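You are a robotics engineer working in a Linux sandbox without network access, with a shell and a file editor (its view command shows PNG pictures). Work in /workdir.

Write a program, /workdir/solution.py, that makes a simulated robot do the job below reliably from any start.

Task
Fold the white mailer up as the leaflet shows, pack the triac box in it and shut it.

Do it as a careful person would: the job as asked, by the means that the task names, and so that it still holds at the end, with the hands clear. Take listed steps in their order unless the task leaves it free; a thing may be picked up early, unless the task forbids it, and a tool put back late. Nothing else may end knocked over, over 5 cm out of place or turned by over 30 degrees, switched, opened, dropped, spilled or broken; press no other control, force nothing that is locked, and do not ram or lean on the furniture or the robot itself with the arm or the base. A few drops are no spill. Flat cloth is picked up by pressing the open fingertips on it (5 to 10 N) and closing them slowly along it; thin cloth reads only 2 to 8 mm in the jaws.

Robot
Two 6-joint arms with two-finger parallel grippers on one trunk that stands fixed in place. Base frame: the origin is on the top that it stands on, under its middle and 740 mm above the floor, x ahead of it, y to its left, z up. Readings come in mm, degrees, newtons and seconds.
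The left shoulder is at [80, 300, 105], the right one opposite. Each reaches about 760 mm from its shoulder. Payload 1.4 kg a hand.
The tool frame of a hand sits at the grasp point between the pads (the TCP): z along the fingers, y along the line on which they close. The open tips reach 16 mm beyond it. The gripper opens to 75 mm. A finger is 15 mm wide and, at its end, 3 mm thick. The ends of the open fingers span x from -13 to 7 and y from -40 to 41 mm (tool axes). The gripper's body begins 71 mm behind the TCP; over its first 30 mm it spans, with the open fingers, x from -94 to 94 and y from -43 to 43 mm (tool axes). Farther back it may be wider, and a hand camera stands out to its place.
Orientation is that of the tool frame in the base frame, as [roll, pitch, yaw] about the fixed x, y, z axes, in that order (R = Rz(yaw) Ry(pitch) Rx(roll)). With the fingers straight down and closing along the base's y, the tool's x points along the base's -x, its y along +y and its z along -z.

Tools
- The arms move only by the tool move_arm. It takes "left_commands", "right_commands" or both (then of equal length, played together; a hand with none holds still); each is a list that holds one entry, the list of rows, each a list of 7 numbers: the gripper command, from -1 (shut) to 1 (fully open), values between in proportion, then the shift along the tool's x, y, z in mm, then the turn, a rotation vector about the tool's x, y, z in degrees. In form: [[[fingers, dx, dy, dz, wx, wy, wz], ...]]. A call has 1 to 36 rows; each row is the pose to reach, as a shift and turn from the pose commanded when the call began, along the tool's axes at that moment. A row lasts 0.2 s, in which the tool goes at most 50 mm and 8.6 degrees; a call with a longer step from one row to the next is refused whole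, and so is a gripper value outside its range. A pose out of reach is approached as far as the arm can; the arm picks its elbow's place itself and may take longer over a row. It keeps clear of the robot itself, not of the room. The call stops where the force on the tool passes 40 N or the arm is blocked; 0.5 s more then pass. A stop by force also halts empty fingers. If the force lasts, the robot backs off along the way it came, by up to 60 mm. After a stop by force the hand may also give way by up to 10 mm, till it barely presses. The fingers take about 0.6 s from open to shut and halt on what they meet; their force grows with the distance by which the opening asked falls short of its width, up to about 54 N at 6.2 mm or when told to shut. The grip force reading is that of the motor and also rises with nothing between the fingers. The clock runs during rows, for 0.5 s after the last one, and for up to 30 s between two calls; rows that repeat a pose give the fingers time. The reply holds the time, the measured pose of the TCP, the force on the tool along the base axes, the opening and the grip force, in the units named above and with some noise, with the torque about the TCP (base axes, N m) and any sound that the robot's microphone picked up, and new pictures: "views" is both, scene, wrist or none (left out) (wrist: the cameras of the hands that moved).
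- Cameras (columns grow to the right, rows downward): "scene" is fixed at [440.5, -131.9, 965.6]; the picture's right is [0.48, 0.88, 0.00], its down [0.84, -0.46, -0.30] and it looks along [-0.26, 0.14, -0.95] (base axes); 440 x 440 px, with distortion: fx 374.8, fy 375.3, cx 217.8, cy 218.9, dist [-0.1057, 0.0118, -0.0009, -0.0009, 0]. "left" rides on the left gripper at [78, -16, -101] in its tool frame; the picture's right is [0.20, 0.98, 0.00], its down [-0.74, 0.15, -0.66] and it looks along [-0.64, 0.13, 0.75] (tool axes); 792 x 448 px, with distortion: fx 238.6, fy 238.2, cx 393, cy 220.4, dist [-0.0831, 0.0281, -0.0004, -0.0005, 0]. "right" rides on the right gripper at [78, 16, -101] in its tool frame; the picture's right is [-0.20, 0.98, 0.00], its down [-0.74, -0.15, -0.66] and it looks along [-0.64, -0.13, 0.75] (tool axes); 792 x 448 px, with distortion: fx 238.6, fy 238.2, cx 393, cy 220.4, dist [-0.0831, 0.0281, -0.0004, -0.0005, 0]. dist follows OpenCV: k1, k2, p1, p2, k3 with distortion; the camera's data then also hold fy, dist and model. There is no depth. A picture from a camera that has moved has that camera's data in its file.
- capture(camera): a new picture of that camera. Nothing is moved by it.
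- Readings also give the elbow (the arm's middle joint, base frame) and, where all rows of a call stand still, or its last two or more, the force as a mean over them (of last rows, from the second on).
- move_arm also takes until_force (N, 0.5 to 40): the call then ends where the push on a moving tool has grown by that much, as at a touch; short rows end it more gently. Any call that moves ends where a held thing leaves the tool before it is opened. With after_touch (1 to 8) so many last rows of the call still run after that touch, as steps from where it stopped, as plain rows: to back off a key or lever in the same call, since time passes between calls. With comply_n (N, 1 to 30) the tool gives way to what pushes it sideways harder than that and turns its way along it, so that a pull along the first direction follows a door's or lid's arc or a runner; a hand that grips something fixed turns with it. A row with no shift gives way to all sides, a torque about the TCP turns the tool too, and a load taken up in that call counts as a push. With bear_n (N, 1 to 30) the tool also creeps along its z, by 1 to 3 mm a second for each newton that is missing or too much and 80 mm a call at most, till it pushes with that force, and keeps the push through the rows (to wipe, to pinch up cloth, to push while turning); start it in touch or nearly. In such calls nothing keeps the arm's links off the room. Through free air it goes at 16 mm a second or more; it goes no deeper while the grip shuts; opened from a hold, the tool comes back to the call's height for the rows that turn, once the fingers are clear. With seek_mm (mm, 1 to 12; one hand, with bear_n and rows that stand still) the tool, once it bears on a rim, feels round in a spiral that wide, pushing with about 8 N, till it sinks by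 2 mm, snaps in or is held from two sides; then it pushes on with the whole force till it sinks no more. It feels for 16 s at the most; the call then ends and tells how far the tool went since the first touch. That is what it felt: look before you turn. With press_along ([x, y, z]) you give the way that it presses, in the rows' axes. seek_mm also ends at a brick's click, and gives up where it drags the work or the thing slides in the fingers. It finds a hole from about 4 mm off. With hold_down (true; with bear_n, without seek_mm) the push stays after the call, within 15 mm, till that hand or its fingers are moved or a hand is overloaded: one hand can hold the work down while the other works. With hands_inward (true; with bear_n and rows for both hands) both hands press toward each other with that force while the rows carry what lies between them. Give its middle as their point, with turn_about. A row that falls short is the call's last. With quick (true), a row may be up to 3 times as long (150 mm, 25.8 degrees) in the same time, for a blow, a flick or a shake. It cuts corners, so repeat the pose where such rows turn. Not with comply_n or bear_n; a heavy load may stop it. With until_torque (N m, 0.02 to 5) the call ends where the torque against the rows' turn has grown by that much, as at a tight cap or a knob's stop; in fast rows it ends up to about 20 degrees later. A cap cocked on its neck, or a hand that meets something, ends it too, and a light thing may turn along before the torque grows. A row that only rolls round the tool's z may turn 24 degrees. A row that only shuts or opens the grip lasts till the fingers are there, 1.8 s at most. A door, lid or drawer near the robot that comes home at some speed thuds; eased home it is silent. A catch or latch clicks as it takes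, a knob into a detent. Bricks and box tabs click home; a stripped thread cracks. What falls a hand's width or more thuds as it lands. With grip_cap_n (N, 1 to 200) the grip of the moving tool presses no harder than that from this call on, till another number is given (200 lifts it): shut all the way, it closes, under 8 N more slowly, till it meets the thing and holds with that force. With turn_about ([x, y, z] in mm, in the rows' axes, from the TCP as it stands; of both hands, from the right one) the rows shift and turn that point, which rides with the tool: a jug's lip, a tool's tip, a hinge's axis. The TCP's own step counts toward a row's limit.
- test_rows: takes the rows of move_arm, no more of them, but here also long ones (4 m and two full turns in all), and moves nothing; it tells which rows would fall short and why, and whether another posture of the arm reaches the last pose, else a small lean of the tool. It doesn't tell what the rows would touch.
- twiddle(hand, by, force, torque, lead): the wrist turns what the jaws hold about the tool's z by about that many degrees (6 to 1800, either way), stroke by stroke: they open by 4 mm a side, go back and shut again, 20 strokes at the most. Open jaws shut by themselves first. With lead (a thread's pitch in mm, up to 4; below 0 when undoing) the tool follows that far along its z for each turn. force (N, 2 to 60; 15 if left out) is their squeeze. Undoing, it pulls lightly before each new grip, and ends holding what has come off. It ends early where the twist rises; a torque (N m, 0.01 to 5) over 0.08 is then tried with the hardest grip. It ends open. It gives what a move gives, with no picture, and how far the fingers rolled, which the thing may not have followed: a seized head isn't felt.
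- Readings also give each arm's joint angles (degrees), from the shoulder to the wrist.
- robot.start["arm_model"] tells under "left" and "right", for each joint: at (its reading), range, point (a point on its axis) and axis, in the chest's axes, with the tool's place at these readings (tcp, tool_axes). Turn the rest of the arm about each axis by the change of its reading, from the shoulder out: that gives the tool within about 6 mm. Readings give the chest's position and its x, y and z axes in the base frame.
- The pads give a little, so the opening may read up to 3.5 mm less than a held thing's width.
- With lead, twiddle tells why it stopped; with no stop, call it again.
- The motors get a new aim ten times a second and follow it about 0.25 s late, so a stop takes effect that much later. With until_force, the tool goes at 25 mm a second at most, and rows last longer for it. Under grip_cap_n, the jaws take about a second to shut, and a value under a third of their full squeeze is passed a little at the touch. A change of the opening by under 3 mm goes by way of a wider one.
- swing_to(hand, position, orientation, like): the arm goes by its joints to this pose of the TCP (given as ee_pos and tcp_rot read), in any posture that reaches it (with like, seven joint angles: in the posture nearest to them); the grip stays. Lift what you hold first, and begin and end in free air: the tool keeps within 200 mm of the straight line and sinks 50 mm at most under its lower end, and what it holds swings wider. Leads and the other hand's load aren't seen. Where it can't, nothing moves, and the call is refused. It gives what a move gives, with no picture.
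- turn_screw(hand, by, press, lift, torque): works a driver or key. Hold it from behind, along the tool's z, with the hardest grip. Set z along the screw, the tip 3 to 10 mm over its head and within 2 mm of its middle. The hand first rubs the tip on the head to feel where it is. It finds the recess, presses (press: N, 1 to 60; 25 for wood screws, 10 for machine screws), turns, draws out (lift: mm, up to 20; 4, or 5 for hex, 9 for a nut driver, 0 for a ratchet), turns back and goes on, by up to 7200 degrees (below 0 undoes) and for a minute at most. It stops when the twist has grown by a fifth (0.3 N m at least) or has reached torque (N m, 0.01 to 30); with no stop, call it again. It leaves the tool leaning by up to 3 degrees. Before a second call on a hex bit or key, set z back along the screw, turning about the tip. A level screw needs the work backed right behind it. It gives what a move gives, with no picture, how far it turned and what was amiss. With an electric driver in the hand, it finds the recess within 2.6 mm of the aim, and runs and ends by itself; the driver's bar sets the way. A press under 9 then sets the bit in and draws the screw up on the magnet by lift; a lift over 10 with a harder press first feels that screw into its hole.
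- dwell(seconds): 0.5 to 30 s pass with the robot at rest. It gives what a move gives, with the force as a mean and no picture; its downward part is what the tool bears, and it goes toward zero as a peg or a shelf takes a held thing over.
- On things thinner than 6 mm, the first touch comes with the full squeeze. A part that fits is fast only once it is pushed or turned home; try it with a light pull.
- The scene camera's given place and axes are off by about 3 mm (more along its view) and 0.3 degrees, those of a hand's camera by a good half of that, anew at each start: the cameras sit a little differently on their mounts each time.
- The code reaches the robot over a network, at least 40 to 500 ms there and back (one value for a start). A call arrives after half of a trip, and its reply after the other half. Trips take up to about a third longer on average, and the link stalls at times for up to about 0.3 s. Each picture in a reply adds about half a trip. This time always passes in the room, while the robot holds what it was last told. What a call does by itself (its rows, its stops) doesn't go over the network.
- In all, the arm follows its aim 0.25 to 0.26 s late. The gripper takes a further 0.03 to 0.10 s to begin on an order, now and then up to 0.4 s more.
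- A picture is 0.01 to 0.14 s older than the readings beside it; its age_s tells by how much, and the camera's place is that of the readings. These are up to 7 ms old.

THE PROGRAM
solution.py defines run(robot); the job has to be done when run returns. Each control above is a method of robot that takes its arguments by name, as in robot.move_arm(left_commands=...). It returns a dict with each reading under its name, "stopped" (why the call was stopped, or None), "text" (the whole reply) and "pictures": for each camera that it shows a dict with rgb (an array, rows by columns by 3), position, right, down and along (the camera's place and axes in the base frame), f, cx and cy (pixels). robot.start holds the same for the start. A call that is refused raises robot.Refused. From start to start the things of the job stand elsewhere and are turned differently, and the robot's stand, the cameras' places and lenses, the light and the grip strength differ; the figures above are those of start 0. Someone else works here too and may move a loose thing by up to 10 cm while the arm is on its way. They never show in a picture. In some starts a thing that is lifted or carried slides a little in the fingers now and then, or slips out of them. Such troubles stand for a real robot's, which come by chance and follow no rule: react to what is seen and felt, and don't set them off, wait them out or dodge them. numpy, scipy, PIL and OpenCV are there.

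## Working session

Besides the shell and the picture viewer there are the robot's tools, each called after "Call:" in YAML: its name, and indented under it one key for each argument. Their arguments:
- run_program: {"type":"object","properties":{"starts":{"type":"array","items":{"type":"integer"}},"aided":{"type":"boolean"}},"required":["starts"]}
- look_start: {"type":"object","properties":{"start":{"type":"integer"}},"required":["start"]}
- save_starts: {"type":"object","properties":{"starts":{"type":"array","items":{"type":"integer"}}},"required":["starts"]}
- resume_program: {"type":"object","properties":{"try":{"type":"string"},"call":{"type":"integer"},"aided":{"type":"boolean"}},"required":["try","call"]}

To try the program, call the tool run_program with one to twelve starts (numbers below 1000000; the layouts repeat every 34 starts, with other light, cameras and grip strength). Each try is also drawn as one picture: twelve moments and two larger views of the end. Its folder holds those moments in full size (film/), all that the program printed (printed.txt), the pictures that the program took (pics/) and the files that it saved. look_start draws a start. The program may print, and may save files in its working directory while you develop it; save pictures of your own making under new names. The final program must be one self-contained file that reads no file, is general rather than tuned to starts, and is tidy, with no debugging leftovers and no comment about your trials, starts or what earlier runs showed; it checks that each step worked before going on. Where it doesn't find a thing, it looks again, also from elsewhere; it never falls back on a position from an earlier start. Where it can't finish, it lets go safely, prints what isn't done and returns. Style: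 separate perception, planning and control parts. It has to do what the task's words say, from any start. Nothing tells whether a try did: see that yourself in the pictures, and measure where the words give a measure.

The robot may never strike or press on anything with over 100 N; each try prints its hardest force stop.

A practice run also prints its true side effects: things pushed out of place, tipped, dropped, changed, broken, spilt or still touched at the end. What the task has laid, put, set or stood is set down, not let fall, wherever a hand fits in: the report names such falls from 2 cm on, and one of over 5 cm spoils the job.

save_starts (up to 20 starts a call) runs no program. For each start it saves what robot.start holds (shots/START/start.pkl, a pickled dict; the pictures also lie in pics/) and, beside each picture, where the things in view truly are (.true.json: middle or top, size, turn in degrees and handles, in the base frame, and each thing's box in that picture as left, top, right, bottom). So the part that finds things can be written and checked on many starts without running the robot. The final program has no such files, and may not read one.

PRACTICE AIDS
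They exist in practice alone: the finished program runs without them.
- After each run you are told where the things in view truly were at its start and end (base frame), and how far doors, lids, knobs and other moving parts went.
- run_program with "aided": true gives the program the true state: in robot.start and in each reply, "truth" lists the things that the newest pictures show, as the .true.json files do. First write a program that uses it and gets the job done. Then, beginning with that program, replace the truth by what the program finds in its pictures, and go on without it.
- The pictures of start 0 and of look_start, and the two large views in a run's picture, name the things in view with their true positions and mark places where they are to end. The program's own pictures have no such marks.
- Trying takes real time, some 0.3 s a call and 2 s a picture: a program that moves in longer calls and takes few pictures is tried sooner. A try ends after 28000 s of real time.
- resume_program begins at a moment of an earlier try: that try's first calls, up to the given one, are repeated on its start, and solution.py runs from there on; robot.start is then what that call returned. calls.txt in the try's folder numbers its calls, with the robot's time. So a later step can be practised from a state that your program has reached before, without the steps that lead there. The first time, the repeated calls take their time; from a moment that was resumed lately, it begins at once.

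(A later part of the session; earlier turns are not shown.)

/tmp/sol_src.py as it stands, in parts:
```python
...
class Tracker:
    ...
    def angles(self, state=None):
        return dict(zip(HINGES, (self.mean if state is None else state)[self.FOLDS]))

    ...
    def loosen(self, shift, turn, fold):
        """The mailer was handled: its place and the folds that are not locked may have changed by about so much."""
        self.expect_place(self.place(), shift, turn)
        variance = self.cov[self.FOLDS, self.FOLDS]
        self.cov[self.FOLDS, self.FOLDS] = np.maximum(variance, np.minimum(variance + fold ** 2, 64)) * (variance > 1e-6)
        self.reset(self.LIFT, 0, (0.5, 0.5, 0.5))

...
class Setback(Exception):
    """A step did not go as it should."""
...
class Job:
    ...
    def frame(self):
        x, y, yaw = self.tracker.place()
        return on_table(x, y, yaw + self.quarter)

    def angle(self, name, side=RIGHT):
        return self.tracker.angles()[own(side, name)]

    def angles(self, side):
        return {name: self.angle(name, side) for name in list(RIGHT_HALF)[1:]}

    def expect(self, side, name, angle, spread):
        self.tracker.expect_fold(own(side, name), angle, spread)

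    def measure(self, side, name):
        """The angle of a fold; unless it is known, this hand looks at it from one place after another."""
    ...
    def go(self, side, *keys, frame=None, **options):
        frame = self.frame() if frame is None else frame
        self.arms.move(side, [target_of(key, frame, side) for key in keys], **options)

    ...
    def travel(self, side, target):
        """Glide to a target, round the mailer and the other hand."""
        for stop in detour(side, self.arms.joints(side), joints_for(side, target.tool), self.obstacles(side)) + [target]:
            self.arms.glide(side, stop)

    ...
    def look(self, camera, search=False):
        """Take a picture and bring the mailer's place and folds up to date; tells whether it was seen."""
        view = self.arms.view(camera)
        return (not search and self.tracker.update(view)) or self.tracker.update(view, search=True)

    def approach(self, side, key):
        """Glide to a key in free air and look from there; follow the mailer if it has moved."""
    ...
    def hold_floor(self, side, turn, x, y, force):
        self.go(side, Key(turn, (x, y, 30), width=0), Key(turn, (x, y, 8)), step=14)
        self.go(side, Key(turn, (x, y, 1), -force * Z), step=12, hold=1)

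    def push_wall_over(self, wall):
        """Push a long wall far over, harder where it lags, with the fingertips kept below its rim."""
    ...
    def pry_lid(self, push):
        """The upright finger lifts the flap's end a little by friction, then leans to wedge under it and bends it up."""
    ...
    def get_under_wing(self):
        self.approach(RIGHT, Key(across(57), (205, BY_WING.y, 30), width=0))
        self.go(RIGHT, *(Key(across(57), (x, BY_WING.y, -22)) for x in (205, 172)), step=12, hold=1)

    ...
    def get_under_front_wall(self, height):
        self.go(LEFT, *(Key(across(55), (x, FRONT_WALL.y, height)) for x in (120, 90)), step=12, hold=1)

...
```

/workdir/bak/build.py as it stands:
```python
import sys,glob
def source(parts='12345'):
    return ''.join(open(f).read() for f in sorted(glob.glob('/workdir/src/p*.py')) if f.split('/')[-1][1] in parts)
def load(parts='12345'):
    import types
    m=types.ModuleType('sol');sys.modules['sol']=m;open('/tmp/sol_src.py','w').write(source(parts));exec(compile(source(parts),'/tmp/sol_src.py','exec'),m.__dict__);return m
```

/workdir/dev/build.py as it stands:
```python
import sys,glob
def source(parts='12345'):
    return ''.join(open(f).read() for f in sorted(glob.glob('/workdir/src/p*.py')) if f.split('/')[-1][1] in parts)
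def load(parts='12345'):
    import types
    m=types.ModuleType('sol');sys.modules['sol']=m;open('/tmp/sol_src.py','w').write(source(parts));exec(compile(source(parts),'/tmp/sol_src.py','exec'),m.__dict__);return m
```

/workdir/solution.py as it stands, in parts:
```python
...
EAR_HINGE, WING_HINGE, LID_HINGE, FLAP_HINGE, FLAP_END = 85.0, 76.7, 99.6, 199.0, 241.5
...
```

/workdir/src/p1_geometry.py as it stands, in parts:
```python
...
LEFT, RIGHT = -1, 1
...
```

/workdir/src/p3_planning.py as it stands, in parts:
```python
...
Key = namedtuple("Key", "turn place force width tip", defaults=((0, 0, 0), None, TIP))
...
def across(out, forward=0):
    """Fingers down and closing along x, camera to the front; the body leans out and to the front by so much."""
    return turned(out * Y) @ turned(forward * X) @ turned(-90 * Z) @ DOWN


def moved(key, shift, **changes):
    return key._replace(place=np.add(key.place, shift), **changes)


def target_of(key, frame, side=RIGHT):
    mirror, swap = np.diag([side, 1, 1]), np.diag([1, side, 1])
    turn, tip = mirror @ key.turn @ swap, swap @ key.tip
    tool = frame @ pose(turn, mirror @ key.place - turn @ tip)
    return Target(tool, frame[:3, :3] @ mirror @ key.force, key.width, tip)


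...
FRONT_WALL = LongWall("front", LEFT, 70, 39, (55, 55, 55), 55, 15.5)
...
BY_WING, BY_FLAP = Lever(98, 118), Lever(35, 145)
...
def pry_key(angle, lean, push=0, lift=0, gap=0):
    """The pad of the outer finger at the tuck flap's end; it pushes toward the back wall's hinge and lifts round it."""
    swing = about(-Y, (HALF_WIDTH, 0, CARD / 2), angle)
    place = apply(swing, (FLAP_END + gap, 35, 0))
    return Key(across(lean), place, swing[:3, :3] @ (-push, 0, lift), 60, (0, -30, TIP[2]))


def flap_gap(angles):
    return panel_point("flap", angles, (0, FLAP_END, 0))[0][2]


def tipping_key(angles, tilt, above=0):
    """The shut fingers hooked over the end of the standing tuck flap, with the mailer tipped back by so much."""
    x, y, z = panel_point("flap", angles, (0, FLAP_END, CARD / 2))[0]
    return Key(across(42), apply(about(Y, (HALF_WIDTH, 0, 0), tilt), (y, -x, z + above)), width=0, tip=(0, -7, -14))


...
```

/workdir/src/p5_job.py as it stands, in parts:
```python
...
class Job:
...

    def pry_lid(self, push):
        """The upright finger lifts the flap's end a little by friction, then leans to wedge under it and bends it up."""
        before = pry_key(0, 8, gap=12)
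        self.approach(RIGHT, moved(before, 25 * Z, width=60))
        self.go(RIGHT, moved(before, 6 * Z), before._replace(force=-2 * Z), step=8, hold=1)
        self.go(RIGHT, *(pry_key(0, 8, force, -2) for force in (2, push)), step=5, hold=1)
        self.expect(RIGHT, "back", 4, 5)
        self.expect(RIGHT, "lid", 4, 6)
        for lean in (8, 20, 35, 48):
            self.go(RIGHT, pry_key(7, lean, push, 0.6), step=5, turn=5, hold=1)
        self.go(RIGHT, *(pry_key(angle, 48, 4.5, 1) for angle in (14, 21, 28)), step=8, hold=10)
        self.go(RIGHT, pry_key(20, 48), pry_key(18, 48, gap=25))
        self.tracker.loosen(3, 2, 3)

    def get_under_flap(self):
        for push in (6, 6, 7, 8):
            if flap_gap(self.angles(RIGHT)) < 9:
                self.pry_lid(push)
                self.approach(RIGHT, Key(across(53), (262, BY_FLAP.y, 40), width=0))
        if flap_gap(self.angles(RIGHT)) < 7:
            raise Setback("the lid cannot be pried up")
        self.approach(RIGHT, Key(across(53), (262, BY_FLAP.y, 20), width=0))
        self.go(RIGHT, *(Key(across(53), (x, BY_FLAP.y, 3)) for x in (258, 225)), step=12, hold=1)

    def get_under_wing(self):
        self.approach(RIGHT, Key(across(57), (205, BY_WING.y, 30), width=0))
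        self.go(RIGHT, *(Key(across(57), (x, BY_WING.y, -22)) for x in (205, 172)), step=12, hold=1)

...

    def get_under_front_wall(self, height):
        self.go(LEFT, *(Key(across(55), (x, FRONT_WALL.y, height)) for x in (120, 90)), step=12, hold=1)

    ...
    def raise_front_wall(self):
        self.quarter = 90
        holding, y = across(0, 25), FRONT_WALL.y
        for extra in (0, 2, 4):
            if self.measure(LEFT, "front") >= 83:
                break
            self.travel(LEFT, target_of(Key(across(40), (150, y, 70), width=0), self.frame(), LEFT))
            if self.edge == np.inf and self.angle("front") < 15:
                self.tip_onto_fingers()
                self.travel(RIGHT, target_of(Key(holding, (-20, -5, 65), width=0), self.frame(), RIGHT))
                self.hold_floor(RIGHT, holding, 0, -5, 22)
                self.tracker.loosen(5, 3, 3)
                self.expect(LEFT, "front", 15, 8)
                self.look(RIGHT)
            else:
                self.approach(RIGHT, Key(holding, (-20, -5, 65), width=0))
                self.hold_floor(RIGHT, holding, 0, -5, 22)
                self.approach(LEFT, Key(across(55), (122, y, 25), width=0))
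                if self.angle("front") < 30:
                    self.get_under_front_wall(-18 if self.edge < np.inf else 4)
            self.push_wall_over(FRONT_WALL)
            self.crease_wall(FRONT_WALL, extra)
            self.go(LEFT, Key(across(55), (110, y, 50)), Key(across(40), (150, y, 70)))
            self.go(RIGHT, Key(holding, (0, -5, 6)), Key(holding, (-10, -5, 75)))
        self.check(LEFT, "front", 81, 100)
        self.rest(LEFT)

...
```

Call:
run_program:
  starts: [31,65]
  aided: true

```text
start 31: the program ran to its end; ended at 1039 s after 448 calls; force stops 0; side effects: none; picture: runs/065_start31/film.png
truly, at the start (base frame, mm): white mailer middle [150.0, 70.0, 2.0], turned -64.0 degrees; triac box middle [190.0, -247.0, 14.0], turned 129.0 degrees; white mailer inside top [154.0, 71.0, 3.0], turned -64.0 degrees; white mailer tuck flap middle [348.0, 165.0, 2.0], turned to 0.0 degrees (shut 90.0, open 0.0); white mailer left lid wing middle [245.0, 220.0, 2.0], turned to 0.0 degrees (shut 90.0, open 0.0); white mailer lid middle [285.0, 135.0, 2.0], turned to -0.0 degrees (shut 90.0, open 0.0); white mailer left back ear middle [170.0, 198.0, 2.0], turned to 0.0 degrees (shut 90.0, open 0.0); white mailer right lid wing middle [327.0, 51.0, 2.0], turned to 0.0 degrees (shut 90.0, open 0.0); white mailer back wall middle [218.0, 103.0, 2.0], turned to -0.0 degrees (shut 90.0, open 0.0); leaflet middle [546.0, -41.0, 133.0], turned -104.0 degrees; white mailer right inner wall middle [223.0, -80.0, 2.0], turned to 0.0 degrees (shut 90.0, open 0.0); white mailer right wall top middle [211.0, -56.0, 2.0], turned to 0.0 degrees (shut 90.0, open 0.0); white mailer right back ear middle [264.0, 6.0, 2.0], turned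 to 0.0 degrees (shut 90.0, open 0.0); white mailer left outer wall middle [101.0, 171.0, 2.0], turned to -0.0 degrees (shut 90.0, open 0.0); white mailer left wall top middle [89.0, 195.0, 2.0], turned to -0.0 degrees (shut 90.0, open 0.0); white mailer left inner wall middle [77.0, 219.0, 2.0], turned to 0.0 degrees (shut 90.0, open 0.0)
truly, at the end (base frame, mm): white mailer middle [245.0, 39.0, 2.0], turned -86.0 degrees; triac box middle [237.0, 40.0, 17.0], turned -87.0 degrees; white mailer inside top [249.0, 39.0, 3.0], turned -86.0 degrees; white mailer left wall top middle [239.0, 124.0, 50.0], turned to 88.0 degrees (shut 90.0, open 0.0); white mailer left outer wall middle [239.0, 127.0, 26.0], turned to 89.4 degrees (shut 90.0, open 0.0); white mailer left inner wall middle [240.0, 120.0, 27.0], turned to 91.2 degrees (shut 90.0, open 0.0); white mailer left lid wing middle [240.0, 112.0, 30.0], turned to 101.3 degrees (shut 90.0, open 0.0); white mailer right wall top middle [251.0, -46.0, 50.0], turned to 81.4 degrees (shut 90.0, open 0.0); white mailer right back ear middle [280.0, -44.0, 24.0], turned to 89.4 degrees (shut 90.0, open 0.0); white mailer right outer wall middle [251.0, -50.0, 26.0], turned to 89.5 degrees (shut 90.0, open 0.0); white mailer right inner wall middle [251.0, -42.0, 27.0], turned to 97.6 degrees (shut 90.0, open 0.0); white mailer right lid wing middle [250.0, -35.0, 30.0], turned to 101.0 degrees (shut 90.0, open 0.0); white mailer back wall middle [296.0, 42.0, 26.0], turned to 91.6 degrees (shut 90.0, open 0.0); white mailer lid middle [245.0, 39.0, 47.0], turned to 91.0 degrees (shut 90.0, open 0.0); white mailer tuck flap middle [196.0, 35.0, 24.0], turned to 88.5 degrees (shut 90.0, open 0.0); white mailer front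 wall middle [193.0, 35.0, 25.0], turned to 88.8 degrees (shut 90.0, open 0.0)
truly, parts that move: white mailer tuck flap turns from 90 (shut) to 0 (open) degrees: 0 at the start, 0 to 118.7 on the way, 88.5 at the end; white mailer left lid wing turns from 90 (shut) to 0 (open) degrees: 0 at the start, 0 to 172 on the way, 101.3 at the end; white mailer lid turns from 90 (shut) to 0 (open) degrees: -0 at the start, -13.8 to 91.1 on the way, 91 at the end; white mailer left back ear turns from 90 (shut) to 0 (open) degrees: 0 at the start, -24.2 to 151.8 on the way, 89.4 at the end; white mailer right lid wing turns from 90 (shut) to 0 (open) degrees: 0 at the start, 0 to 172 on the way, 101 at the end; white mailer back wall turns from 90 (shut) to 0 (open) degrees: -0 at the start, -0 to 146.4 on the way, 91.6 at the end; white mailer right inner wall turns from 90 (shut) to 0 (open) degrees: 0 at the start, 0 to 112.2 on the way, 97.6 at the end; white mailer right wall top turns from 90 (shut) to 0 (open) degrees: 0 at the start, 0 to 98.2 on the way, 81.4 at the end

start 65: the program ran to its end; ended at 1074 s after 459 calls; force stops 0; side effects: none; picture: runs/065_start65/film.png
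truly, at the start (base frame, mm): white mailer middle [150.0, 70.0, 2.0], turned -64.0 degrees; triac box middle [190.0, -247.0, 14.0], turned 129.0 degrees; white mailer inside top [154.0, 71.0, 3.0], turned -64.0 degrees; white mailer tuck flap middle [348.0, 165.0, 2.0], turned to 0.0 degrees (shut 90.0, open 0.0); white mailer left lid wing middle [245.0, 220.0, 2.0], turned to 0.0 degrees (shut 90.0, open 0.0); white mailer lid middle [285.0, 135.0, 2.0], turned to -0.0 degrees (shut 90.0, open 0.0); white mailer left back ear middle [170.0, 198.0, 2.0], turned to 0.0 degrees (shut 90.0, open 0.0); white mailer right lid wing middle [327.0, 51.0, 2.0], turned to 0.0 degrees (shut 90.0, open 0.0); white mailer back wall middle [218.0, 103.0, 2.0], turned to -0.0 degrees (shut 90.0, open 0.0); leaflet middle [546.0, -41.0, 133.0], turned -104.0 degrees; white mailer right inner wall middle [223.0, -80.0, 2.0], turned to 0.0 degrees (shut 90.0, open 0.0); white mailer right wall top middle [211.0, -56.0, 2.0], turned to 0.0 degrees (shut 90.0, open 0.0); white mailer right back ear middle [264.0, 6.0, 2.0], turned to 0.0 degrees (shut 90.0, open 0.0); white mailer left outer wall middle [101.0, 171.0, 2.0], turned to -0.0 degrees (shut 90.0, open 0.0); white mailer left wall top middle [89.0, 195.0, 2.0], turned to -0.0 degrees (shut 90.0, open 0.0); white mailer left inner wall middle [77.0, 219.0, 2.0], turned to 0.0 degrees (shut 90.0, open 0.0)
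truly, at the end (base frame, mm): white mailer middle [244.0, 36.0, 2.0], turned -87.0 degrees; triac box middle [233.0, 40.0, 17.0], turned -89.0 degrees; white mailer inside top [248.0, 36.0, 3.0], turned -87.0 degrees; white mailer left wall top middle [240.0, 121.0, 50.0], turned to 88.1 degrees (shut 90.0, open 0.0); white mailer left outer wall middle [240.0, 125.0, 26.0], turned to 89.4 degrees (shut 90.0, open 0.0); white mailer left inner wall middle [240.0, 118.0, 27.0], turned to 91.0 degrees (shut 90.0, open 0.0); white mailer left lid wing middle [240.0, 110.0, 30.0], turned to 101.1 degrees (shut 90.0, open 0.0); white mailer right wall top middle [248.0, -49.0, 50.0], turned to 83.2 degrees (shut 90.0, open 0.0); white mailer right back ear middle [277.0, -47.0, 24.0], turned to 89.4 degrees (shut 90.0, open 0.0); white mailer right outer wall middle [249.0, -52.0, 26.0], turned to 89.4 degrees (shut 90.0, open 0.0); white mailer right inner wall middle [248.0, -45.0, 27.0], turned to 95.9 degrees (shut 90.0, open 0.0); white mailer right lid wing middle [248.0, -37.0, 30.0], turned to 100.9 degrees (shut 90.0, open 0.0); white mailer back wall middle [295.0, 39.0, 26.0], turned to 91.6 degrees (shut 90.0, open 0.0); white mailer lid middle [244.0, 36.0, 47.0], turned to 91.0 degrees (shut 90.0, open 0.0); white mailer tuck flap middle [195.0, 34.0, 24.0], turned to 88.5 degrees (shut 90.0, open 0.0); white mailer front wall middle [192.0, 34.0, 25.0], turned to 88.7 degrees (shut 90.0, open 0.0)
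truly, parts that move: white mailer tuck flap turns from 90 (shut) to 0 (open) degrees: 0 at the start, 0 to 117.3 on the way, 88.5 at the end; white mailer left lid wing turns from 90 (shut) to 0 (open) degrees: 0 at the start, 0 to 172 on the way, 101.1 at the end; white mailer lid turns from 90 (shut) to 0 (open) degrees: -0 at the start, -12.8 to 91.1 on the way, 91 at the end; white mailer left back ear turns from 90 (shut) to 0 (open) degrees: 0 at the start, -25.1 to 152.1 on the way, 89.4 at the end; white mailer right lid wing turns from 90 (shut) to 0 (open) degrees: 0 at the start, 0 to 172 on the way, 100.9 at the end; white mailer back wall turns from 90 (shut) to 0 (open) degrees: -0 at the start, -0 to 146.8 on the way, 91.6 at the end; white mailer right inner wall turns from 90 (shut) to 0 (open) degrees: 0 at the start, 0 to 112.6 on the way, 95.9 at the end; white mailer right wall top turns from 90 (shut) to 0 (open) degrees: 0 at the start, 0 to 98.6 on the way, 83.2 at the end
```

```bash
cd /workdir && mkdir -p bak/src_065 && cp src/*.py bak/src_065/ && ./o 65 - 3,4 | cut -c1-150 | grep -v "push#\|crea#"
```

```text
17:48
== 065_start31
0#0  @150,70,-64 t0
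1#20 
2#31  @220,72,180 t0 (#39 d13)
3#40 
 #42 L ok 250/96/0 d1 e15,-3,-1
 #44 L ok 238/95/0 d3 e15,-2,-1
 #47 R ok 196/92/0 d1 e15,-3,-1
 #49 R ok 220/94/0 d0 e15,-3,-1
 #52 L ok 127/97/0 d2 e14,-3,-1
 hold#53 L 30,0,10 e0,0,2 F0,0,0 w0
 hold#54 L 30,-3,8 e0,-3,7 F4,0,24 w0
 #56 R ok 163/95/0 d4 e12,-4,-1
 pry_#57 R 254,35,0 e1,0,0 F1,0,1 w60
 pry_#58 R 244,31,0 e2,-4,0 F6,-1,0 w60
 pry_#59 R 242,31,21 e2,-4,-2 F6,0,-1 w60 B4 L4
 pry_#60 R 243,32,23 e3,-3,0 F6,1,1 w60
 pry_#61 R 224,37,33 e-16,2,10 F1,2,0 w60 B0 L0
 pry_#62 R 224,32,37 e-16,-3,13 F0,-2,0 w60
 pry_#63 R 211,34,93 e-9,-1,4 F0,0,-1 w60
 pry_#64 R 255,34,66 e-1,-1,0 F0,-1,-1 w60
 #66 R ok 130/89/1 d5 e13,-6,-2
 #69 R ok 162/98/0 d2 e12,-5,-2
 pry_#70 R 255,36,0 e1,1,0 F0,-2,4 w60
 pry_#71 R 244,34,1 e2,-1,1 F7,0,2 w60
 pry_#72 R 243,34,20 e3,-1,-3 F5,0,0 w60 B3 L4
 pry_#73 R 243,35,22 e3,0,-1 F6,1,0 w60
 pry_#74 R 244,36,24 e3,1,1 F7,0,1 w60
 pry_#75 R 244,36,23 e4,1,0 F6,0,1 w60
 pry_#76 R 223,37,85 e3,2,-4 F6,0,2 w60 B13 L17 T5
 pry_#77 R 257,34,65 e1,-1,-1 F0,0,-1 w59 B0 L2 T1
 #79 R ok 119/81/1 d4 e13,-7,-2
 #82 R ok 158/95/0 d3 e12,-6,-2
 pry_#83 R 255,36,1 e2,1,1 F1,-1,4 w60
 pry_#84 R 243,33,1 e2,-2,1 F8,-1,2 w61
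 pry_#85 R 241,33,22 e1,-2,-1 F7,0,0 w61 B2 L7
 pry_#86 R 240,34,25 e0,-1,2 F7,0,0 w60
 pry_#87 R 229,34,30 e-11,-1,6 F4,1,1 w60 B5 L10
 pry_#88 R 225,34,35 e-16,-1,12 F-1,-1,0 w60 B7
 pry_#89 R 213,33,89 e-6,-2,-1 F1,-1,-2 w60 B17 L16 T3
 pry_#90 R 258,33,64 e1,-2,-3 F-1,-2,-1 w60 B1 L2 T1
 #92 R ok 119/83/1 d3 e12,-7,-2
 #94 R ok 121/80/2 d0 e12,-7,-2
 get_#95 R 228,35,2 e3,0,-1 F1,0,0 w0 B3
 leve#96 R 15,32,140 e1,-3,0 F2,0,0 w0 B96 L13
 leve#97 R 142,62,46 e2,2,1 F0,1,0 w0 B48 L5
 #98 L ok 35/80/0 d2 e12,-9,-2 B+5
 rais#99 R 107,1,27 e2,1,1 F0,1,0 w0
 rais#109 L 31,-2,10 e1,-2,-2 F-1,-1,-2 w0
 rais#110 L 169,18,50 e-1,-2,0 F1,1,-1 w0
 rais#115 R 190,-2,69 e0,-2,-1 F-2,-3,0 w0
 #117 L ok 147/96/0 d9 e11,-3,-1 lbe-7?
4#118 
 #120 L ok 221/91/0 d2 e11,-4,-1
 #123 L ok 112/75/0 d2 e10,-4,-1
 #126 R ok 208/91/0 d1 e10,-3,-1
 tip_#127 R 114,2,181 e-1,2,1 F-1,1,1 w0 B76 @219,75,180 t10
 get_#128 L 92,70,2 e2,0,-2 F0,2,0 w0 @219,75,180 t10
 tip_#129 R 48,-1,237 e1,-1,1 F0,-1,0 w0 @219,75,180 t4
 hold#133 R 0,-6,12 e0,-1,4 F-1,0,0 w0 @219,75,180 t4
 hold#134 R -2,-7,8 e-2,-2,7 F0,0,25 w0 F10
 #135 R ok 61/88/0 d2 e9,-2,-1 B+10
 rais#152 L 149,69,68 e-1,-1,-2 F0,0,-2 w0
 rais#153 R -8,-5,71 e2,0,-4 F3,-1,-2 w0
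 #156 L ok 93/92/0 d1 e10,-2,-2
5#158  F89 @250,-50,-89 t0 lfe93 lbe90 lw2 B88
6#206  ro2 @247,-53,-89 t4 F91 lo90 B86 lfe90 lbe90 !#232 heard: click lt83 li98
7#239  @245,37,-88 t0 rfe93 rbe90
8#292  @240,42,-88 t3 ro89 rfe90 !#315 heard: click rt82 ri99
9#322 
10#340  B84 L4 lw102
11#366  B83 li96 rw101 L3
12#391  @245,40,-86 t0 L-4 T61
13#412  B92 F89 L91 T88 lt88 li91 lbe89
The mailer is folded, packed and shut.
end #448 17:44 err 8,-2,-3,-38,-34,-82 -13,4,-5,4,23,-8
== 065_start65
0#0  @150,70,-64 t0
1#20 
2#52  @222,71,179 t0 (#60 d16)
3#61 
 #63 L ok 243/93/0 d1 e14,-1,-1
 #65 L ok 250/97/0 d3 e14,-1,-1
 #68 R ok 198/93/0 d2 e14,-1,-1
 #70 R ok 250/94/0 d3 e13,-2,-1
 #73 L ok 122/95/0 d2 e12,-2,-1
 hold#74 L 31,1,9 e1,1,1 F-1,-1,0 w0
 hold#75 L 30,0,7 e0,0,6 F3,-1,24 w0
 #77 R ok 165/93/0 d5 e11,-3,-1
 pry_#78 R 253,34,1 e0,-1,1 F-1,0,3 w59
 pry_#79 R 244,32,1 e2,-3,1 F7,-1,1 w60
 pry_#80 R 243,33,21 e2,-2,-3 F6,-1,0 w60 B3 L3
 pry_#81 R 244,33,22 e4,-2,-1 F6,1,0 w60
 pry_#82 R 245,34,21 e4,-1,-2 F6,1,-1 w60
 pry_#83 R 246,35,21 e5,0,-2 F7,1,1 w60
 pry_#84 R 224,35,85 e4,0,-5 F4,0,0 w60 B13 L16 T5
 pry_#85 R 258,32,65 e2,-3,-2 F0,0,0 w60 B0 L1 T1
 #87 R ok 125/87/1 d6 e12,-5,-1
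 #90 R ok 162/96/0 d2 e11,-5,-1
 pry_#91 R 255,36,1 e1,1,1 F0,0,4 w59
 pry_#92 R 243,33,2 e2,-2,2 F7,0,1 w59
 pry_#93 R 242,33,19 e2,-2,-4 F7,-1,0 w60 B2 L6
 pry_#94 R 242,34,24 e2,-1,0 F6,1,0 w60
 pry_#95 R 231,33,29 e-9,-2,6 F3,0,0 w59 B6 L8
 pry_#96 R 227,34,35 e-13,-1,12 F0,0,0 w59
 pry_#97 R 214,33,90 e-6,-2,0 F0,-1,-3 w59 B18 L15 T3
 pry_#98 R 258,33,65 e2,-2,-2 F-1,-1,-1 w59 B2 L2 T1
 #100 R ok 120/84/1 d4 e11,-7,-1
 #102 R ok 121/80/2 d0 e11,-6,-1
 get_#103 R 228,36,2 e3,1,-1 F2,1,0 w0
 leve#104 R 15,32,141 e1,-3,0 F1,0,-1 w0 B97 L13
 leve#105 R 141,60,46 e1,0,1 F1,1,2 w0 B48 L5
 #106 L ok 34/82/0 d2 e12,-8,-1
 rais#107 R 105,0,27 e0,0,1 F-1,3,-1 w0
 rais#117 L 30,-3,11 e0,-3,-1 F1,0,1 w0
 rais#118 L 168,17,48 e-2,-3,-2 F-1,-2,-1 w0
 rais#123 R 190,-2,70 e0,-2,0 F-1,-1,-1 w0
 #125 L ok 147/95/0 d8 e10,-1,-1 lbe-7?
4#126 
 #128 L ok 219/90/0 d3 e11,-2,-1
 #131 L ok 102/69/0 d2 e10,-3,-1
 #134 R ok 204/91/0 d2 e10,-2,-1
 tip_#135 R 113,2,181 e-2,2,1 F-1,0,0 w0 B76 @221,73,178 t10
 get_#136 L 92,71,3 e2,1,-1 F1,2,-1 w0 @221,73,178 t10
 tip_#137 R 48,0,236 e1,0,0 F1,-1,-1 w0 @221,74,178 t5
 hold#141 R -1,-6,13 e-1,-1,5 F-2,-1,1 w0 @221,73,178 t4
 hold#142 R -2,-7,9 e-2,-2,8 F1,0,25 w0 F10
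 #143 R ok 63/86/0 d2 e8,-2,-1 B+10
 rais#160 L 149,70,68 e-1,0,-2 F0,1,0 w0
 rais#161 R -8,-4,72 e2,1,-3 F1,0,-1 w0
 #163 L ok 98/95/0 d1 e9,-1,-1
5#165  F89 @249,-52,-89 t0 lfe93 lbe90 lw3 B88
6#215  ro2 B86 @245,-54,-89 t4 F91 lw1 lo91 lfe90 lbe90 !#241 heard: click lt82 li99
7#248  ro1 @241,35,-89 t0 rfe94 rbe91
8#300  @241,38,-89 t3 ro90 rfe90 rbe90 !#324 heard: click rt84 ri97
9#331 
10#349  B85 L3 lw101
11#377  B83 rw101 L3
12#402  @244,37,-87 t0 L-3 T60
13#423  B92 F89 L91 T88 lt88 li91 lbe89
The mailer is folded, packed and shut.
end #459 17:44 err 9,-5,1,-40,-34,-78 -12,2,-6,6,24,-10
```

View /workdir/runs/065_start31/film.png

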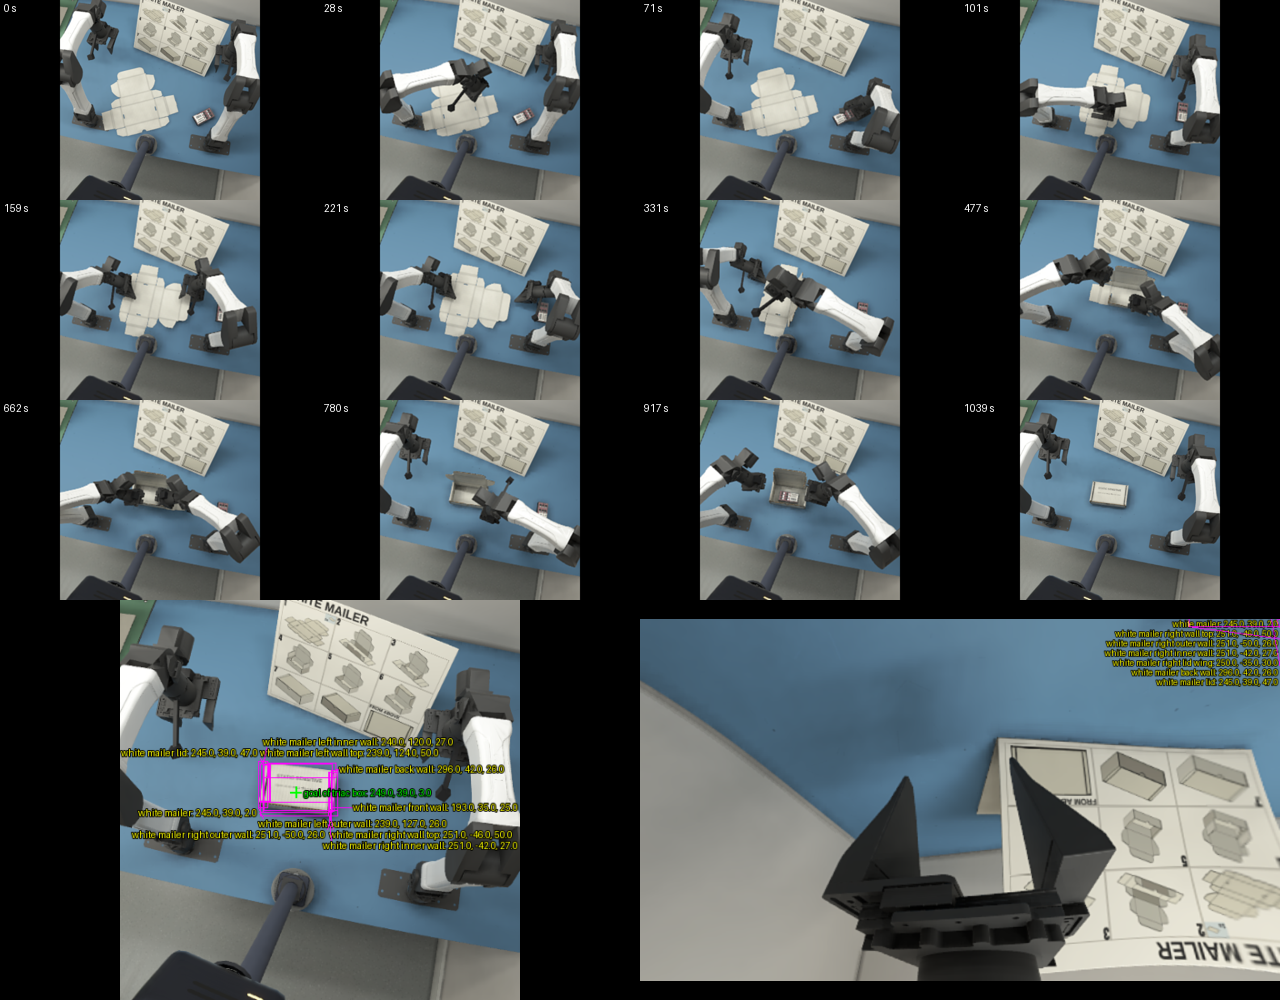

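```bash
cd /workdir && export OMP_NUM_THREADS=1 && python - <<'E'
import sys; sys.path.insert(0,'dev'); from ed import *
cut(P5,'    def pry_lid(self, push):','    def get_under_wing(self):','''    def pry_lid(self, push):
        """The upright finger lifts the flap's end by friction, then leans to wedge under it and bends the lid up."""
        before = pry_key(0, 8, gap=12)
        self.approach(RIGHT, moved(before, 25 * Z))
        self.go(RIGHT, moved(before, 6 * Z), before._replace(force=-2 * Z), step=8, hold=1)
        self.go(RIGHT, *(pry_key(0, 8, force, -2) for force in (2, push)), step=5, hold=1)
        self.expect(RIGHT, "back", 4, 5)
        self.expect(RIGHT, "lid", 4, 6)
        for lean in (8, 20, 35, 48):
            self.go(RIGHT, pry_key(7, lean, push, 0.6), step=5, turn=5, hold=1)
        self.go(RIGHT, *(pry_key(angle, 48, 4.5, 1) for angle in (14, 20, 26, 32)), step=8, hold=15)
        self.go(RIGHT, pry_key(22, 48), pry_key(20, 48, gap=25))
        self.tracker.loosen(3, 2, 3)

    def get_under_flap(self):
        """Pry at the lid till it stays far enough off the table for the shut fingers."""
        pushes = [6, 6, 7, 7, 8, 8]
        while flap_gap(self.angles(RIGHT)) < 9:
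            if not pushes:
                raise Setback("the lid cannot be pried up")
            self.pry_lid(pushes.pop(0))
            self.approach(RIGHT, Key(across(53), (262, BY_FLAP.y, 40), width=0))
        self.approach(RIGHT, Key(across(53), (262, BY_FLAP.y, 20), width=0))
        self.go(RIGHT, *(Key(across(53), (x, BY_FLAP.y, 3)) for x in (258, 225)), step=12, hold=1)

''')
cut(P5,'    def get_under_front_wall(self, height):','            self.push_wall_over(FRONT_WALL)','''    def get_under_front_wall(self):
        height = -18 if self.edge < np.inf else 4
        self.go(LEFT, *(Key(across(55), (x, FRONT_WALL.y, height)) for x in (120, 90)), step=12, hold=1)

    def tip_onto_fingers(self):
        """Where nothing overhangs the table, tip the mailer back by its lid and lay the front wall on the fingers."""
        self.approach(LEFT, Key(across(55), (122, FRONT_WALL.y, 25), width=0))
        self.approach(RIGHT, tipping_key(self.angles(RIGHT), 5, 45))
        hook = partial(tipping_key, self.angles(RIGHT))
        self.go(RIGHT, hook(-6, 35), *map(hook, (-6, 0, 8, 16, 24)), step=10, hold=1)
        self.get_under_front_wall()
        self.go(RIGHT, *map(hook, (16, 8, 0)), hook(0, 45), step=10)
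        self.tracker.loosen(4, 3, 3)
        self.expect(LEFT, "front", 12, 6)

    def raise_front_wall(self):
        self.quarter = 90
        holding, y = across(0, 25), FRONT_WALL.y
        for extra in (0, 2, 4):
            if self.measure(LEFT, "front") >= 83:
                break
            self.travel(LEFT, target_of(Key(across(40), (150, y, 70), width=0), self.frame(), LEFT))
            if self.edge == np.inf and self.angle("front") < 15:
                self.tip_onto_fingers()
                self.travel(RIGHT, target_of(Key(holding, (-20, -5, 65), width=0), self.frame()))
                self.hold_floor(RIGHT, holding, 0, -5, 22)
                self.look(RIGHT)
            else:
                self.approach(RIGHT, Key(holding, (-20, -5, 65), width=0))
                self.hold_floor(RIGHT, holding, 0, -5, 22)
                self.approach(LEFT, Key(across(55), (122, y, 25), width=0))
                if self.angle("front") < 30:
                    self.get_under_front_wall()
''')
E
sed -n 1,32p src/p1_geometry.py; awk 'length>120{print FILENAME": "FNR" "length}' src/*.py; sed -n '/^# ---- The long walls/,/^# ---- [A-Z].*[eE]ars/p' src/p3_planning.py | sed -n '1,12p;34,70p'
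```

```text
"""Fold the white mailer up, pack the triac box in it and shut it.

The parts are geometry, perception, planning, control and the job itself.
Lengths are in mm, angles in degrees and forces in N.
"""
import re
from collections import namedtuple
from contextlib import suppress
from functools import lru_cache

import cv2
import numpy as np
from scipy.ndimage import gaussian_filter1d, maximum_filter1d
from scipy.sparse.csgraph import dijkstra
from scipy.spatial.transform import Rotation

# ======================================================================================
# Geometry: poses, the robot's shape and the mailer's pattern
# ======================================================================================

LEFT, RIGHT = -1, 1
SIDES = (LEFT, RIGHT)
HAND = {LEFT: "left", RIGHT: "right"}
X, Y, Z = np.eye(3)


def unit(vector):
    return np.asarray(vector, float) / np.linalg.norm(vector)


def cos_sin(angle):
    return np.cos(np.radians(angle)), np.sin(np.radians(angle))
src/p2_perception.py: 307 121
src/p2_perception.py: 391 121
src/p2_perception.py: 440 122
src/p2_perception.py: 488 122
src/p3_planning.py: 105 125
src/p3_planning.py: 232 124
src/p3_planning.py: 256 121
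src/p3_planning.py: 304 122
src/p4_control.py: 93 123
src/p5_job.py: 102 121
src/p5_job.py: 229 125
src/p5_job.py: 462 122
src/p5_job.py: 530 121
src/p5_job.py: 562 124
# ---- The long walls; these keys lie in a frame whose x points at the wall -------------

LongWall = namedtuple("LongWall", "name side y radius leans press_lean press")
BACK_WALL = LongWall("back", RIGHT, 0, 38, (62, 56, 37), 30, 17)
FRONT_WALL = LongWall("front", LEFT, 70, 39, (55, 55, 55), 55, 15.5)

Lever = namedtuple("Lever", "y radius")
BY_WING, BY_FLAP = Lever(98, 118), Lever(35, 145)


def wall_key(wall, angle, force=0, outward_force=0, inset=0):
    """The shut fingertips on the outside of a long wall that stands at this angle."""
    cos, sin = cos_sin(angle)
    place = (HALF_WIDTH + lever.radius * cos, lever.y, lever.radius * sin)
    return Key(across(57), place, force * np.array([-sin, 0, cos]), 0)


def pry_key(angle, lean, push=0, lift=0, gap=0):
    """The pad of the outer finger at the tuck flap's end; it pushes toward the back wall's hinge and lifts round it."""
    swing = about(-Y, (HALF_WIDTH, 0, CARD / 2), angle)
    place = apply(swing, (FLAP_END + gap, 35, 0))
    return Key(across(lean), place, swing[:3, :3] @ (-push, 0, lift), 60, (0, -30, TIP[2]))


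def flap_gap(angles):
    return panel_point("flap", angles, (0, FLAP_END, 0))[0][2]


def tipping_key(angles, tilt, above=0):
    """The shut fingers hooked over the end of the standing tuck flap, with the mailer tipped back by so much."""
    x, y, z = panel_point("flap", angles, (0, FLAP_END, CARD / 2))[0]
    return Key(across(42), apply(about(Y, (HALF_WIDTH, 0, 0), tilt), (y, -x, z + above)), width=0, tip=(0, -7, -14))


# ---- Ears, side walls, wings and flap -------------------------------------------------

STAND_BY = Key(along(25), (140, -20, 120))
OVER_THE_BOX = Key(along(18, 18), (45, -25, 90))
ON_THE_TRIAC = np.array([17, -4, CARD + TRIAC_SIZE[2] + 2])
OVER_THE_WALL = Key(across(38, 5), (84.5, -14, 58), width=0, tip=(0, -2.3, TIP[2]))


def ear_key(name, angles, angle, force=0, radius=40, gap=3):
    """The shut fingertips on the outside of an ear."""
    at_back = name == "back ear"
    place, inward = panel_point(name, {**angles, name: angle}, (EAR_HINGE + radius, 74 if at_back else -74, -gap))
    if at_back:
        turn = along(42, 28) if angle > 40 else along(50, 12 * (angle > 0))
    else:
```

```bash
cd /workdir && export OMP_NUM_THREADS=1 && python - <<'E'
import sys; sys.path.insert(0,'dev'); from ed import *
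sub(P1,'from functools import lru_cache','from functools import lru_cache, partial')
sub(P3,'(FLAP_END + gap, 35, 0)','(FLAP_END + gap, BY_FLAP.y, 0)')
sub(P3,'''def flap_gap(angles):
''','''def flap_gap(angles):
    """How far the tuck flap's end stands off the table."""
''')
sub(P3,'''Lever = namedtuple("Lever", "y radius")''','''Lever = namedtuple("Lever", "y radius")  # where the fingers bear on the lid to start the back wall''')
E
W=1 python dev/dry2.py "[31,3]" "range(3,5)"; ./mk final; python -m pyflakes solution.py; wc -l solution.py
```

```text
31 calls 202 rows 1571 cpu 15 3 raise_back l.cam 78@120,0,25; 4 get_under_ l.table 7@120,70,4; 4 RISK R2 4s 23,0,219>-20,-5,65; 4 push_wall_ l.cmotor 7@24,70,29; 4 push_wall_ l.hands 13@24,70,29; 4 crease_wal l.hands 11@20,70,25; 4 crease_wal l.cmotor 10@22,70,28
3 calls 203 rows 1419 cpu 4 4 push_wall_ l.cmotor 2@24,70,29; 4 push_wall_ l.hands 13@24,70,29; 4 crease_wal l.hands 11@20,70,25; 4 crease_wal l.cmotor 9@26,70,27
2205 solution.py
python3.13: No module named pyflakes
```

Call:
run_program:
  starts: [167,201,136,137,138,139,140,141,142,143,144,145]

```text
start 167: the program ran to its end; ended at 976 s after 421 calls; force stops 0; side effects: none; picture: runs/066_start167/film.png
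truly, at the start (base frame, mm): white mailer middle [150.0, 70.0, 2.0], turned -64.0 degrees; triac box middle [190.0, -247.0, 14.0], turned 129.0 degrees; white mailer inside top [154.0, 71.0, 3.0], turned -64.0 degrees; white mailer tuck flap middle [348.0, 165.0, 2.0], turned to 0.0 degrees (shut 90.0, open 0.0); white mailer left lid wing middle [245.0, 220.0, 2.0], turned to 0.0 degrees (shut 90.0, open 0.0); white mailer lid middle [285.0, 135.0, 2.0], turned to -0.0 degrees (shut 90.0, open 0.0); white mailer left back ear middle [170.0, 198.0, 2.0], turned to 0.0 degrees (shut 90.0, open 0.0); white mailer right lid wing middle [327.0, 51.0, 2.0], turned to 0.0 degrees (shut 90.0, open 0.0); white mailer back wall middle [218.0, 103.0, 2.0], turned to -0.0 degrees (shut 90.0, open 0.0); leaflet middle [546.0, -41.0, 133.0], turned -104.0 degrees; white mailer right inner wall middle [223.0, -80.0, 2.0], turned to 0.0 degrees (shut 90.0, open 0.0); white mailer right wall top middle [211.0, -56.0, 2.0], turned to 0.0 degrees (shut 90.0, open 0.0); white mailer right back ear middle [264.0, 6.0, 2.0], turned to 0.0 degrees (shut 90.0, open 0.0); white mailer left outer wall middle [101.0, 171.0, 2.0], turned to -0.0 degrees (shut 90.0, open 0.0); white mailer left wall top middle [89.0, 195.0, 2.0], turned to -0.0 degrees (shut 90.0, open 0.0); white mailer left inner wall middle [77.0, 219.0, 2.0], turned to 0.0 degrees (shut 90.0, open 0.0)
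truly, at the end (base frame, mm): white mailer middle [248.0, 37.0, 2.0], turned -87.0 degrees; triac box middle [238.0, 41.0, 17.0], turned -88.0 degrees; white mailer inside top [252.0, 38.0, 3.0], turned -87.0 degrees; white mailer left wall top middle [243.0, 123.0, 50.0], turned to 83.9 degrees (shut 90.0, open 0.0); white mailer left outer wall middle [243.0, 126.0, 26.0], turned to 89.4 degrees (shut 90.0, open 0.0); white mailer left inner wall middle [244.0, 119.0, 27.0], turned to 95.2 degrees (shut 90.0, open 0.0); white mailer left lid wing middle [244.0, 111.0, 30.0], turned to 100.9 degrees (shut 90.0, open 0.0); white mailer right wall top middle [252.0, -48.0, 50.0], turned to 80.9 degrees (shut 90.0, open 0.0); white mailer right back ear middle [281.0, -46.0, 24.0], turned to 89.4 degrees (shut 90.0, open 0.0); white mailer right outer wall middle [252.0, -51.0, 26.0], turned to 89.5 degrees (shut 90.0, open 0.0); white mailer right inner wall middle [252.0, -44.0, 27.0], turned to 98.1 degrees (shut 90.0, open 0.0); white mailer right lid wing middle [251.0, -36.0, 30.0], turned to 101.1 degrees (shut 90.0, open 0.0); white mailer back wall middle [298.0, 40.0, 26.0], turned to 91.6 degrees (shut 90.0, open 0.0); white mailer lid middle [248.0, 37.0, 47.0], turned to 91.0 degrees (shut 90.0, open 0.0); white mailer tuck flap middle [199.0, 35.0, 24.0], turned to 88.5 degrees (shut 90.0, open 0.0); white mailer front wall middle [196.0, 35.0, 25.0], turned to 88.8 degrees (shut 90.0, open 0.0)
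truly, parts that move: white mailer tuck flap turns from 90 (shut) to 0 (open) degrees: 0 at the start, 0 to 119.8 on the way, 88.5 at the end; white mailer left lid wing turns from 90 (shut) to 0 (open) degrees: 0 at the start, 0 to 172 on the way, 100.9 at the end; white mailer lid turns from 90 (shut) to 0 (open) degrees: -0 at the start, -14.1 to 91.1 on the way, 91 at the end; white mailer left back ear turns from 90 (shut) to 0 (open) degrees: 0 at the start, -18.9 to 152.3 on the way, 89.4 at the end; white mailer right lid wing turns from 90 (shut) to 0 (open) degrees: 0 at the start, 0 to 172 on the way, 101.1 at the end; white mailer back wall turns from 90 (shut) to 0 (open) degrees: -0 at the start, -0 to 144.5 on the way, 91.6 at the end; white mailer right inner wall turns from 90 (shut) to 0 (open) degrees: 0 at the start, 0 to 112.1 on the way, 98.1 at the end; white mailer right wall top turns from 90 (shut) to 0 (open) degrees: 0 at the start, 0 to 98.6 on the way, 80.9 at the end
The mailer is folded, packed and shut.

start 201: the program ran to its end; ended at 1019 s after 456 calls; force stops 0; side effects: none; picture: runs/066_start201/film.png
truly, at the start (base frame, mm): white mailer middle [150.0, 70.0, 2.0], turned -64.0 degrees; triac box middle [190.0, -247.0, 14.0], turned 129.0 degrees; white mailer inside top [154.0, 71.0, 3.0], turned -64.0 degrees; white mailer tuck flap middle [348.0, 165.0, 2.0], turned to 0.0 degrees (shut 90.0, open 0.0); white mailer left lid wing middle [245.0, 220.0, 2.0], turned to 0.0 degrees (shut 90.0, open 0.0); white mailer lid middle [285.0, 135.0, 2.0], turned to -0.0 degrees (shut 90.0, open 0.0); white mailer left back ear middle [170.0, 198.0, 2.0], turned to 0.0 degrees (shut 90.0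, open 0.0); white mailer right lid wing middle [327.0, 51.0, 2.0], turned to 0.0 degrees (shut 90.0, open 0.0); white mailer back wall middle [218.0, 103.0, 2.0], turned to -0.0 degrees (shut 90.0, open 0.0); leaflet middle [546.0, -41.0, 133.0], turned -104.0 degrees; white mailer right inner wall middle [223.0, -80.0, 2.0], turned to 0.0 degrees (shut 90.0, open 0.0); white mailer right wall top middle [211.0, -56.0, 2.0], turned to 0.0 degrees (shut 90.0, open 0.0); white mailer right back ear middle [264.0, 6.0, 2.0], turned to 0.0 degrees (shut 90.0, open 0.0); white mailer left outer wall middle [101.0, 171.0, 2.0], turned to -0.0 degrees (shut 90.0, open 0.0); white mailer left wall top middle [89.0, 195.0, 2.0], turned to -0.0 degrees (shut 90.0, open 0.0); white mailer left inner wall middle [77.0, 219.0, 2.0], turned to 0.0 degrees (shut 90.0, open 0.0)
truly, at the end (base frame, mm): white mailer middle [247.0, 39.0, 2.0], turned -86.0 degrees; triac box middle [240.0, 41.0, 17.0], turned -87.0 degrees; white mailer inside top [251.0, 40.0, 3.0], turned -86.0 degrees; white mailer left wall top middle [241.0, 124.0, 50.0], turned to 81.7 degrees (shut 90.0, open 0.0); white mailer left outer wall middle [241.0, 128.0, 26.0], turned to 89.5 degrees (shut 90.0, open 0.0); white mailer left inner wall middle [242.0, 121.0, 27.0], turned to 97.4 degrees (shut 90.0, open 0.0); white mailer left lid wing middle [242.0, 113.0, 30.0], turned to 100.8 degrees (shut 90.0, open 0.0); white mailer right wall top middle [253.0, -46.0, 50.0], turned to 84.3 degrees (shut 90.0, open 0.0); white mailer right back ear middle [282.0, -44.0, 24.0], turned to 89.4 degrees (shut 90.0, open 0.0); white mailer right outer wall middle [253.0, -49.0, 26.0], turned to 89.4 degrees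 (shut 90.0, open 0.0); white mailer right inner wall middle [253.0, -42.0, 27.0], turned to 94.8 degrees (shut 90.0, open 0.0); white mailer right lid wing middle [252.0, -34.0, 30.0], turned to 100.7 degrees (shut 90.0, open 0.0); white mailer back wall middle [298.0, 43.0, 26.0], turned to 91.6 degrees (shut 90.0, open 0.0); white mailer lid middle [247.0, 39.0, 47.0], turned to 91.0 degrees (shut 90.0, open 0.0); white mailer tuck flap middle [198.0, 36.0, 24.0], turned to 88.5 degrees (shut 90.0, open 0.0); white mailer front wall middle [195.0, 36.0, 25.0], turned to 88.8 degrees (shut 90.0, open 0.0)
truly, parts that move: white mailer tuck flap turns from 90 (shut) to 0 (open) degrees: 0 at the start, 0 to 118.5 on the way, 88.5 at the end; white mailer left lid wing turns from 90 (shut) to 0 (open) degrees: 0 at the start, 0 to 172 on the way, 100.8 at the end; white mailer lid turns from 90 (shut) to 0 (open) degrees: -0 at the start, -12.7 to 91.1 on the way, 91 at the end; white mailer left back ear turns from 90 (shut) to 0 (open) degrees: 0 at the start, -25.7 to 153.2 on the way, 89.4 at the end; white mailer right lid wing turns from 90 (shut) to 0 (open) degrees: 0 at the start, 0 to 172 on the way, 100.7 at the end; white mailer back wall turns from 90 (shut) to 0 (open) degrees: -0 at the start, -0 to 146.9 on the way, 91.6 at the end; white mailer right inner wall turns from 90 (shut) to 0 (open) degrees: 0 at the start, 0 to 111.3 on the way, 94.8 at the end; white mailer right wall top turns from 90 (shut) to 0 (open) degrees: 0 at the start, 0 to 98.9 on the way, 84.3 at the end
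The mailer is folded, packed and shut.

start 136: the program crashed; ended at 62 s after 24 calls; force stops 0; side effects: none; picture: runs/066_start136/film.png
truly, at the start (base frame, mm): white mailer middle [207.0, -106.0, 2.0], turned 72.0 degrees; triac box middle [95.0, 148.0, 14.0], turned -159.0 degrees; white mailer inside top [203.0, -105.0, 3.0], turned 72.0 degrees; white mailer left front ear middle [243.0, -231.0, 2.0], turned to -0.0 degrees (shut 90.0, open 0.0); white mailer front wall middle [278.0, -130.0, 2.0], turned to 0.0 degrees (shut 90.0, open 0.0); white mailer left outer wall middle [171.0, -213.0, 2.0], turned to -0.0 degrees (shut 90.0, open 0.0); white mailer left wall top middle [162.0, -239.0, 2.0], turned to -0.0 degrees (shut 90.0, open 0.0); white mailer left inner wall middle [154.0, -264.0, 2.0], turned to 0.0 degrees (shut 90.0, open 0.0); white mailer right inner wall middle [259.0, 52.0, 2.0], turned to 0.0 degrees (shut 90.0, open 0.0); white mailer right front ear middle [311.0, -28.0, 2.0], turned to -0.0 degrees (shut 90.0, open 0.0); white mailer right wall top middle [251.0, 27.0, 2.0], turned to 0.0 degrees (shut 90.0, open 0.0); white mailer left back ear middle [103.0, -184.0, 2.0], turned to 0.0 degrees (shut 90.0, open 0.0); white mailer right outer wall middle [242.0, 1.0, 2.0], turned to -0.0 degrees (shut 90.0, open 0.0); white mailer back wall middle [135.0, -82.0, 2.0], turned to -0.0 degrees (shut 90.0, open 0.0); white mailer right back ear middle [170.0, 19.0, 2.0], turned to 0.0 degrees (shut 90.0, open 0.0); white mailer left lid wing middle [34.0, -148.0, 2.0], turned to 0.0 degrees (shut 90.0, open 0.0)
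truly, at the end (base frame, mm): white mailer middle [207.0, -106.0, 2.0], turned 72.0 degrees; triac box middle [95.0, 148.0, 14.0], turned -159.0 degrees; white mailer inside top [203.0, -105.0, 3.0], turned 72.0 degrees; white mailer left front ear middle [243.0, -231.0, 2.0], turned to -0.0 degrees (shut 90.0, open 0.0); white mailer left wall top middle [162.0, -239.0, 2.0], turned to -0.0 degrees (shut 90.0, open 0.0); white mailer left inner wall middle [154.0, -264.0, 2.0], turned to 0.0 degrees (shut 90.0, open 0.0); white mailer left outer wall middle [171.0, -213.0, 2.0], turned to -0.0 degrees (shut 90.0, open 0.0); white mailer front wall middle [278.0, -130.0, 2.0], turned to 0.0 degrees (shut 90.0, open 0.0); white mailer right inner wall middle [259.0, 52.0, 2.0], turned to 0.0 degrees (shut 90.0, open 0.0); white mailer left back ear middle [103.0, -184.0, 2.0], turned to 0.0 degrees (shut 90.0, open 0.0); white mailer right wall top middle [251.0, 27.0, 2.0], turned to 0.0 degrees (shut 90.0, open 0.0); white mailer right front ear middle [311.0, -28.0, 2.0], turned to -0.0 degrees (shut 90.0, open 0.0); white mailer back wall middle [135.0, -82.0, 2.0], turned to -0.0 degrees (shut 90.0, open 0.0); white mailer right outer wall middle [242.0, 1.0, 2.0], turned to -0.0 degrees (shut 90.0, open 0.0); white mailer right back ear middle [170.0, 19.0, 2.0], turned to 0.0 degrees (shut 90.0, open 0.0); white mailer left lid wing middle [34.0, -148.0, 2.0], turned to 0.0 degrees (shut 90.0, open 0.0)
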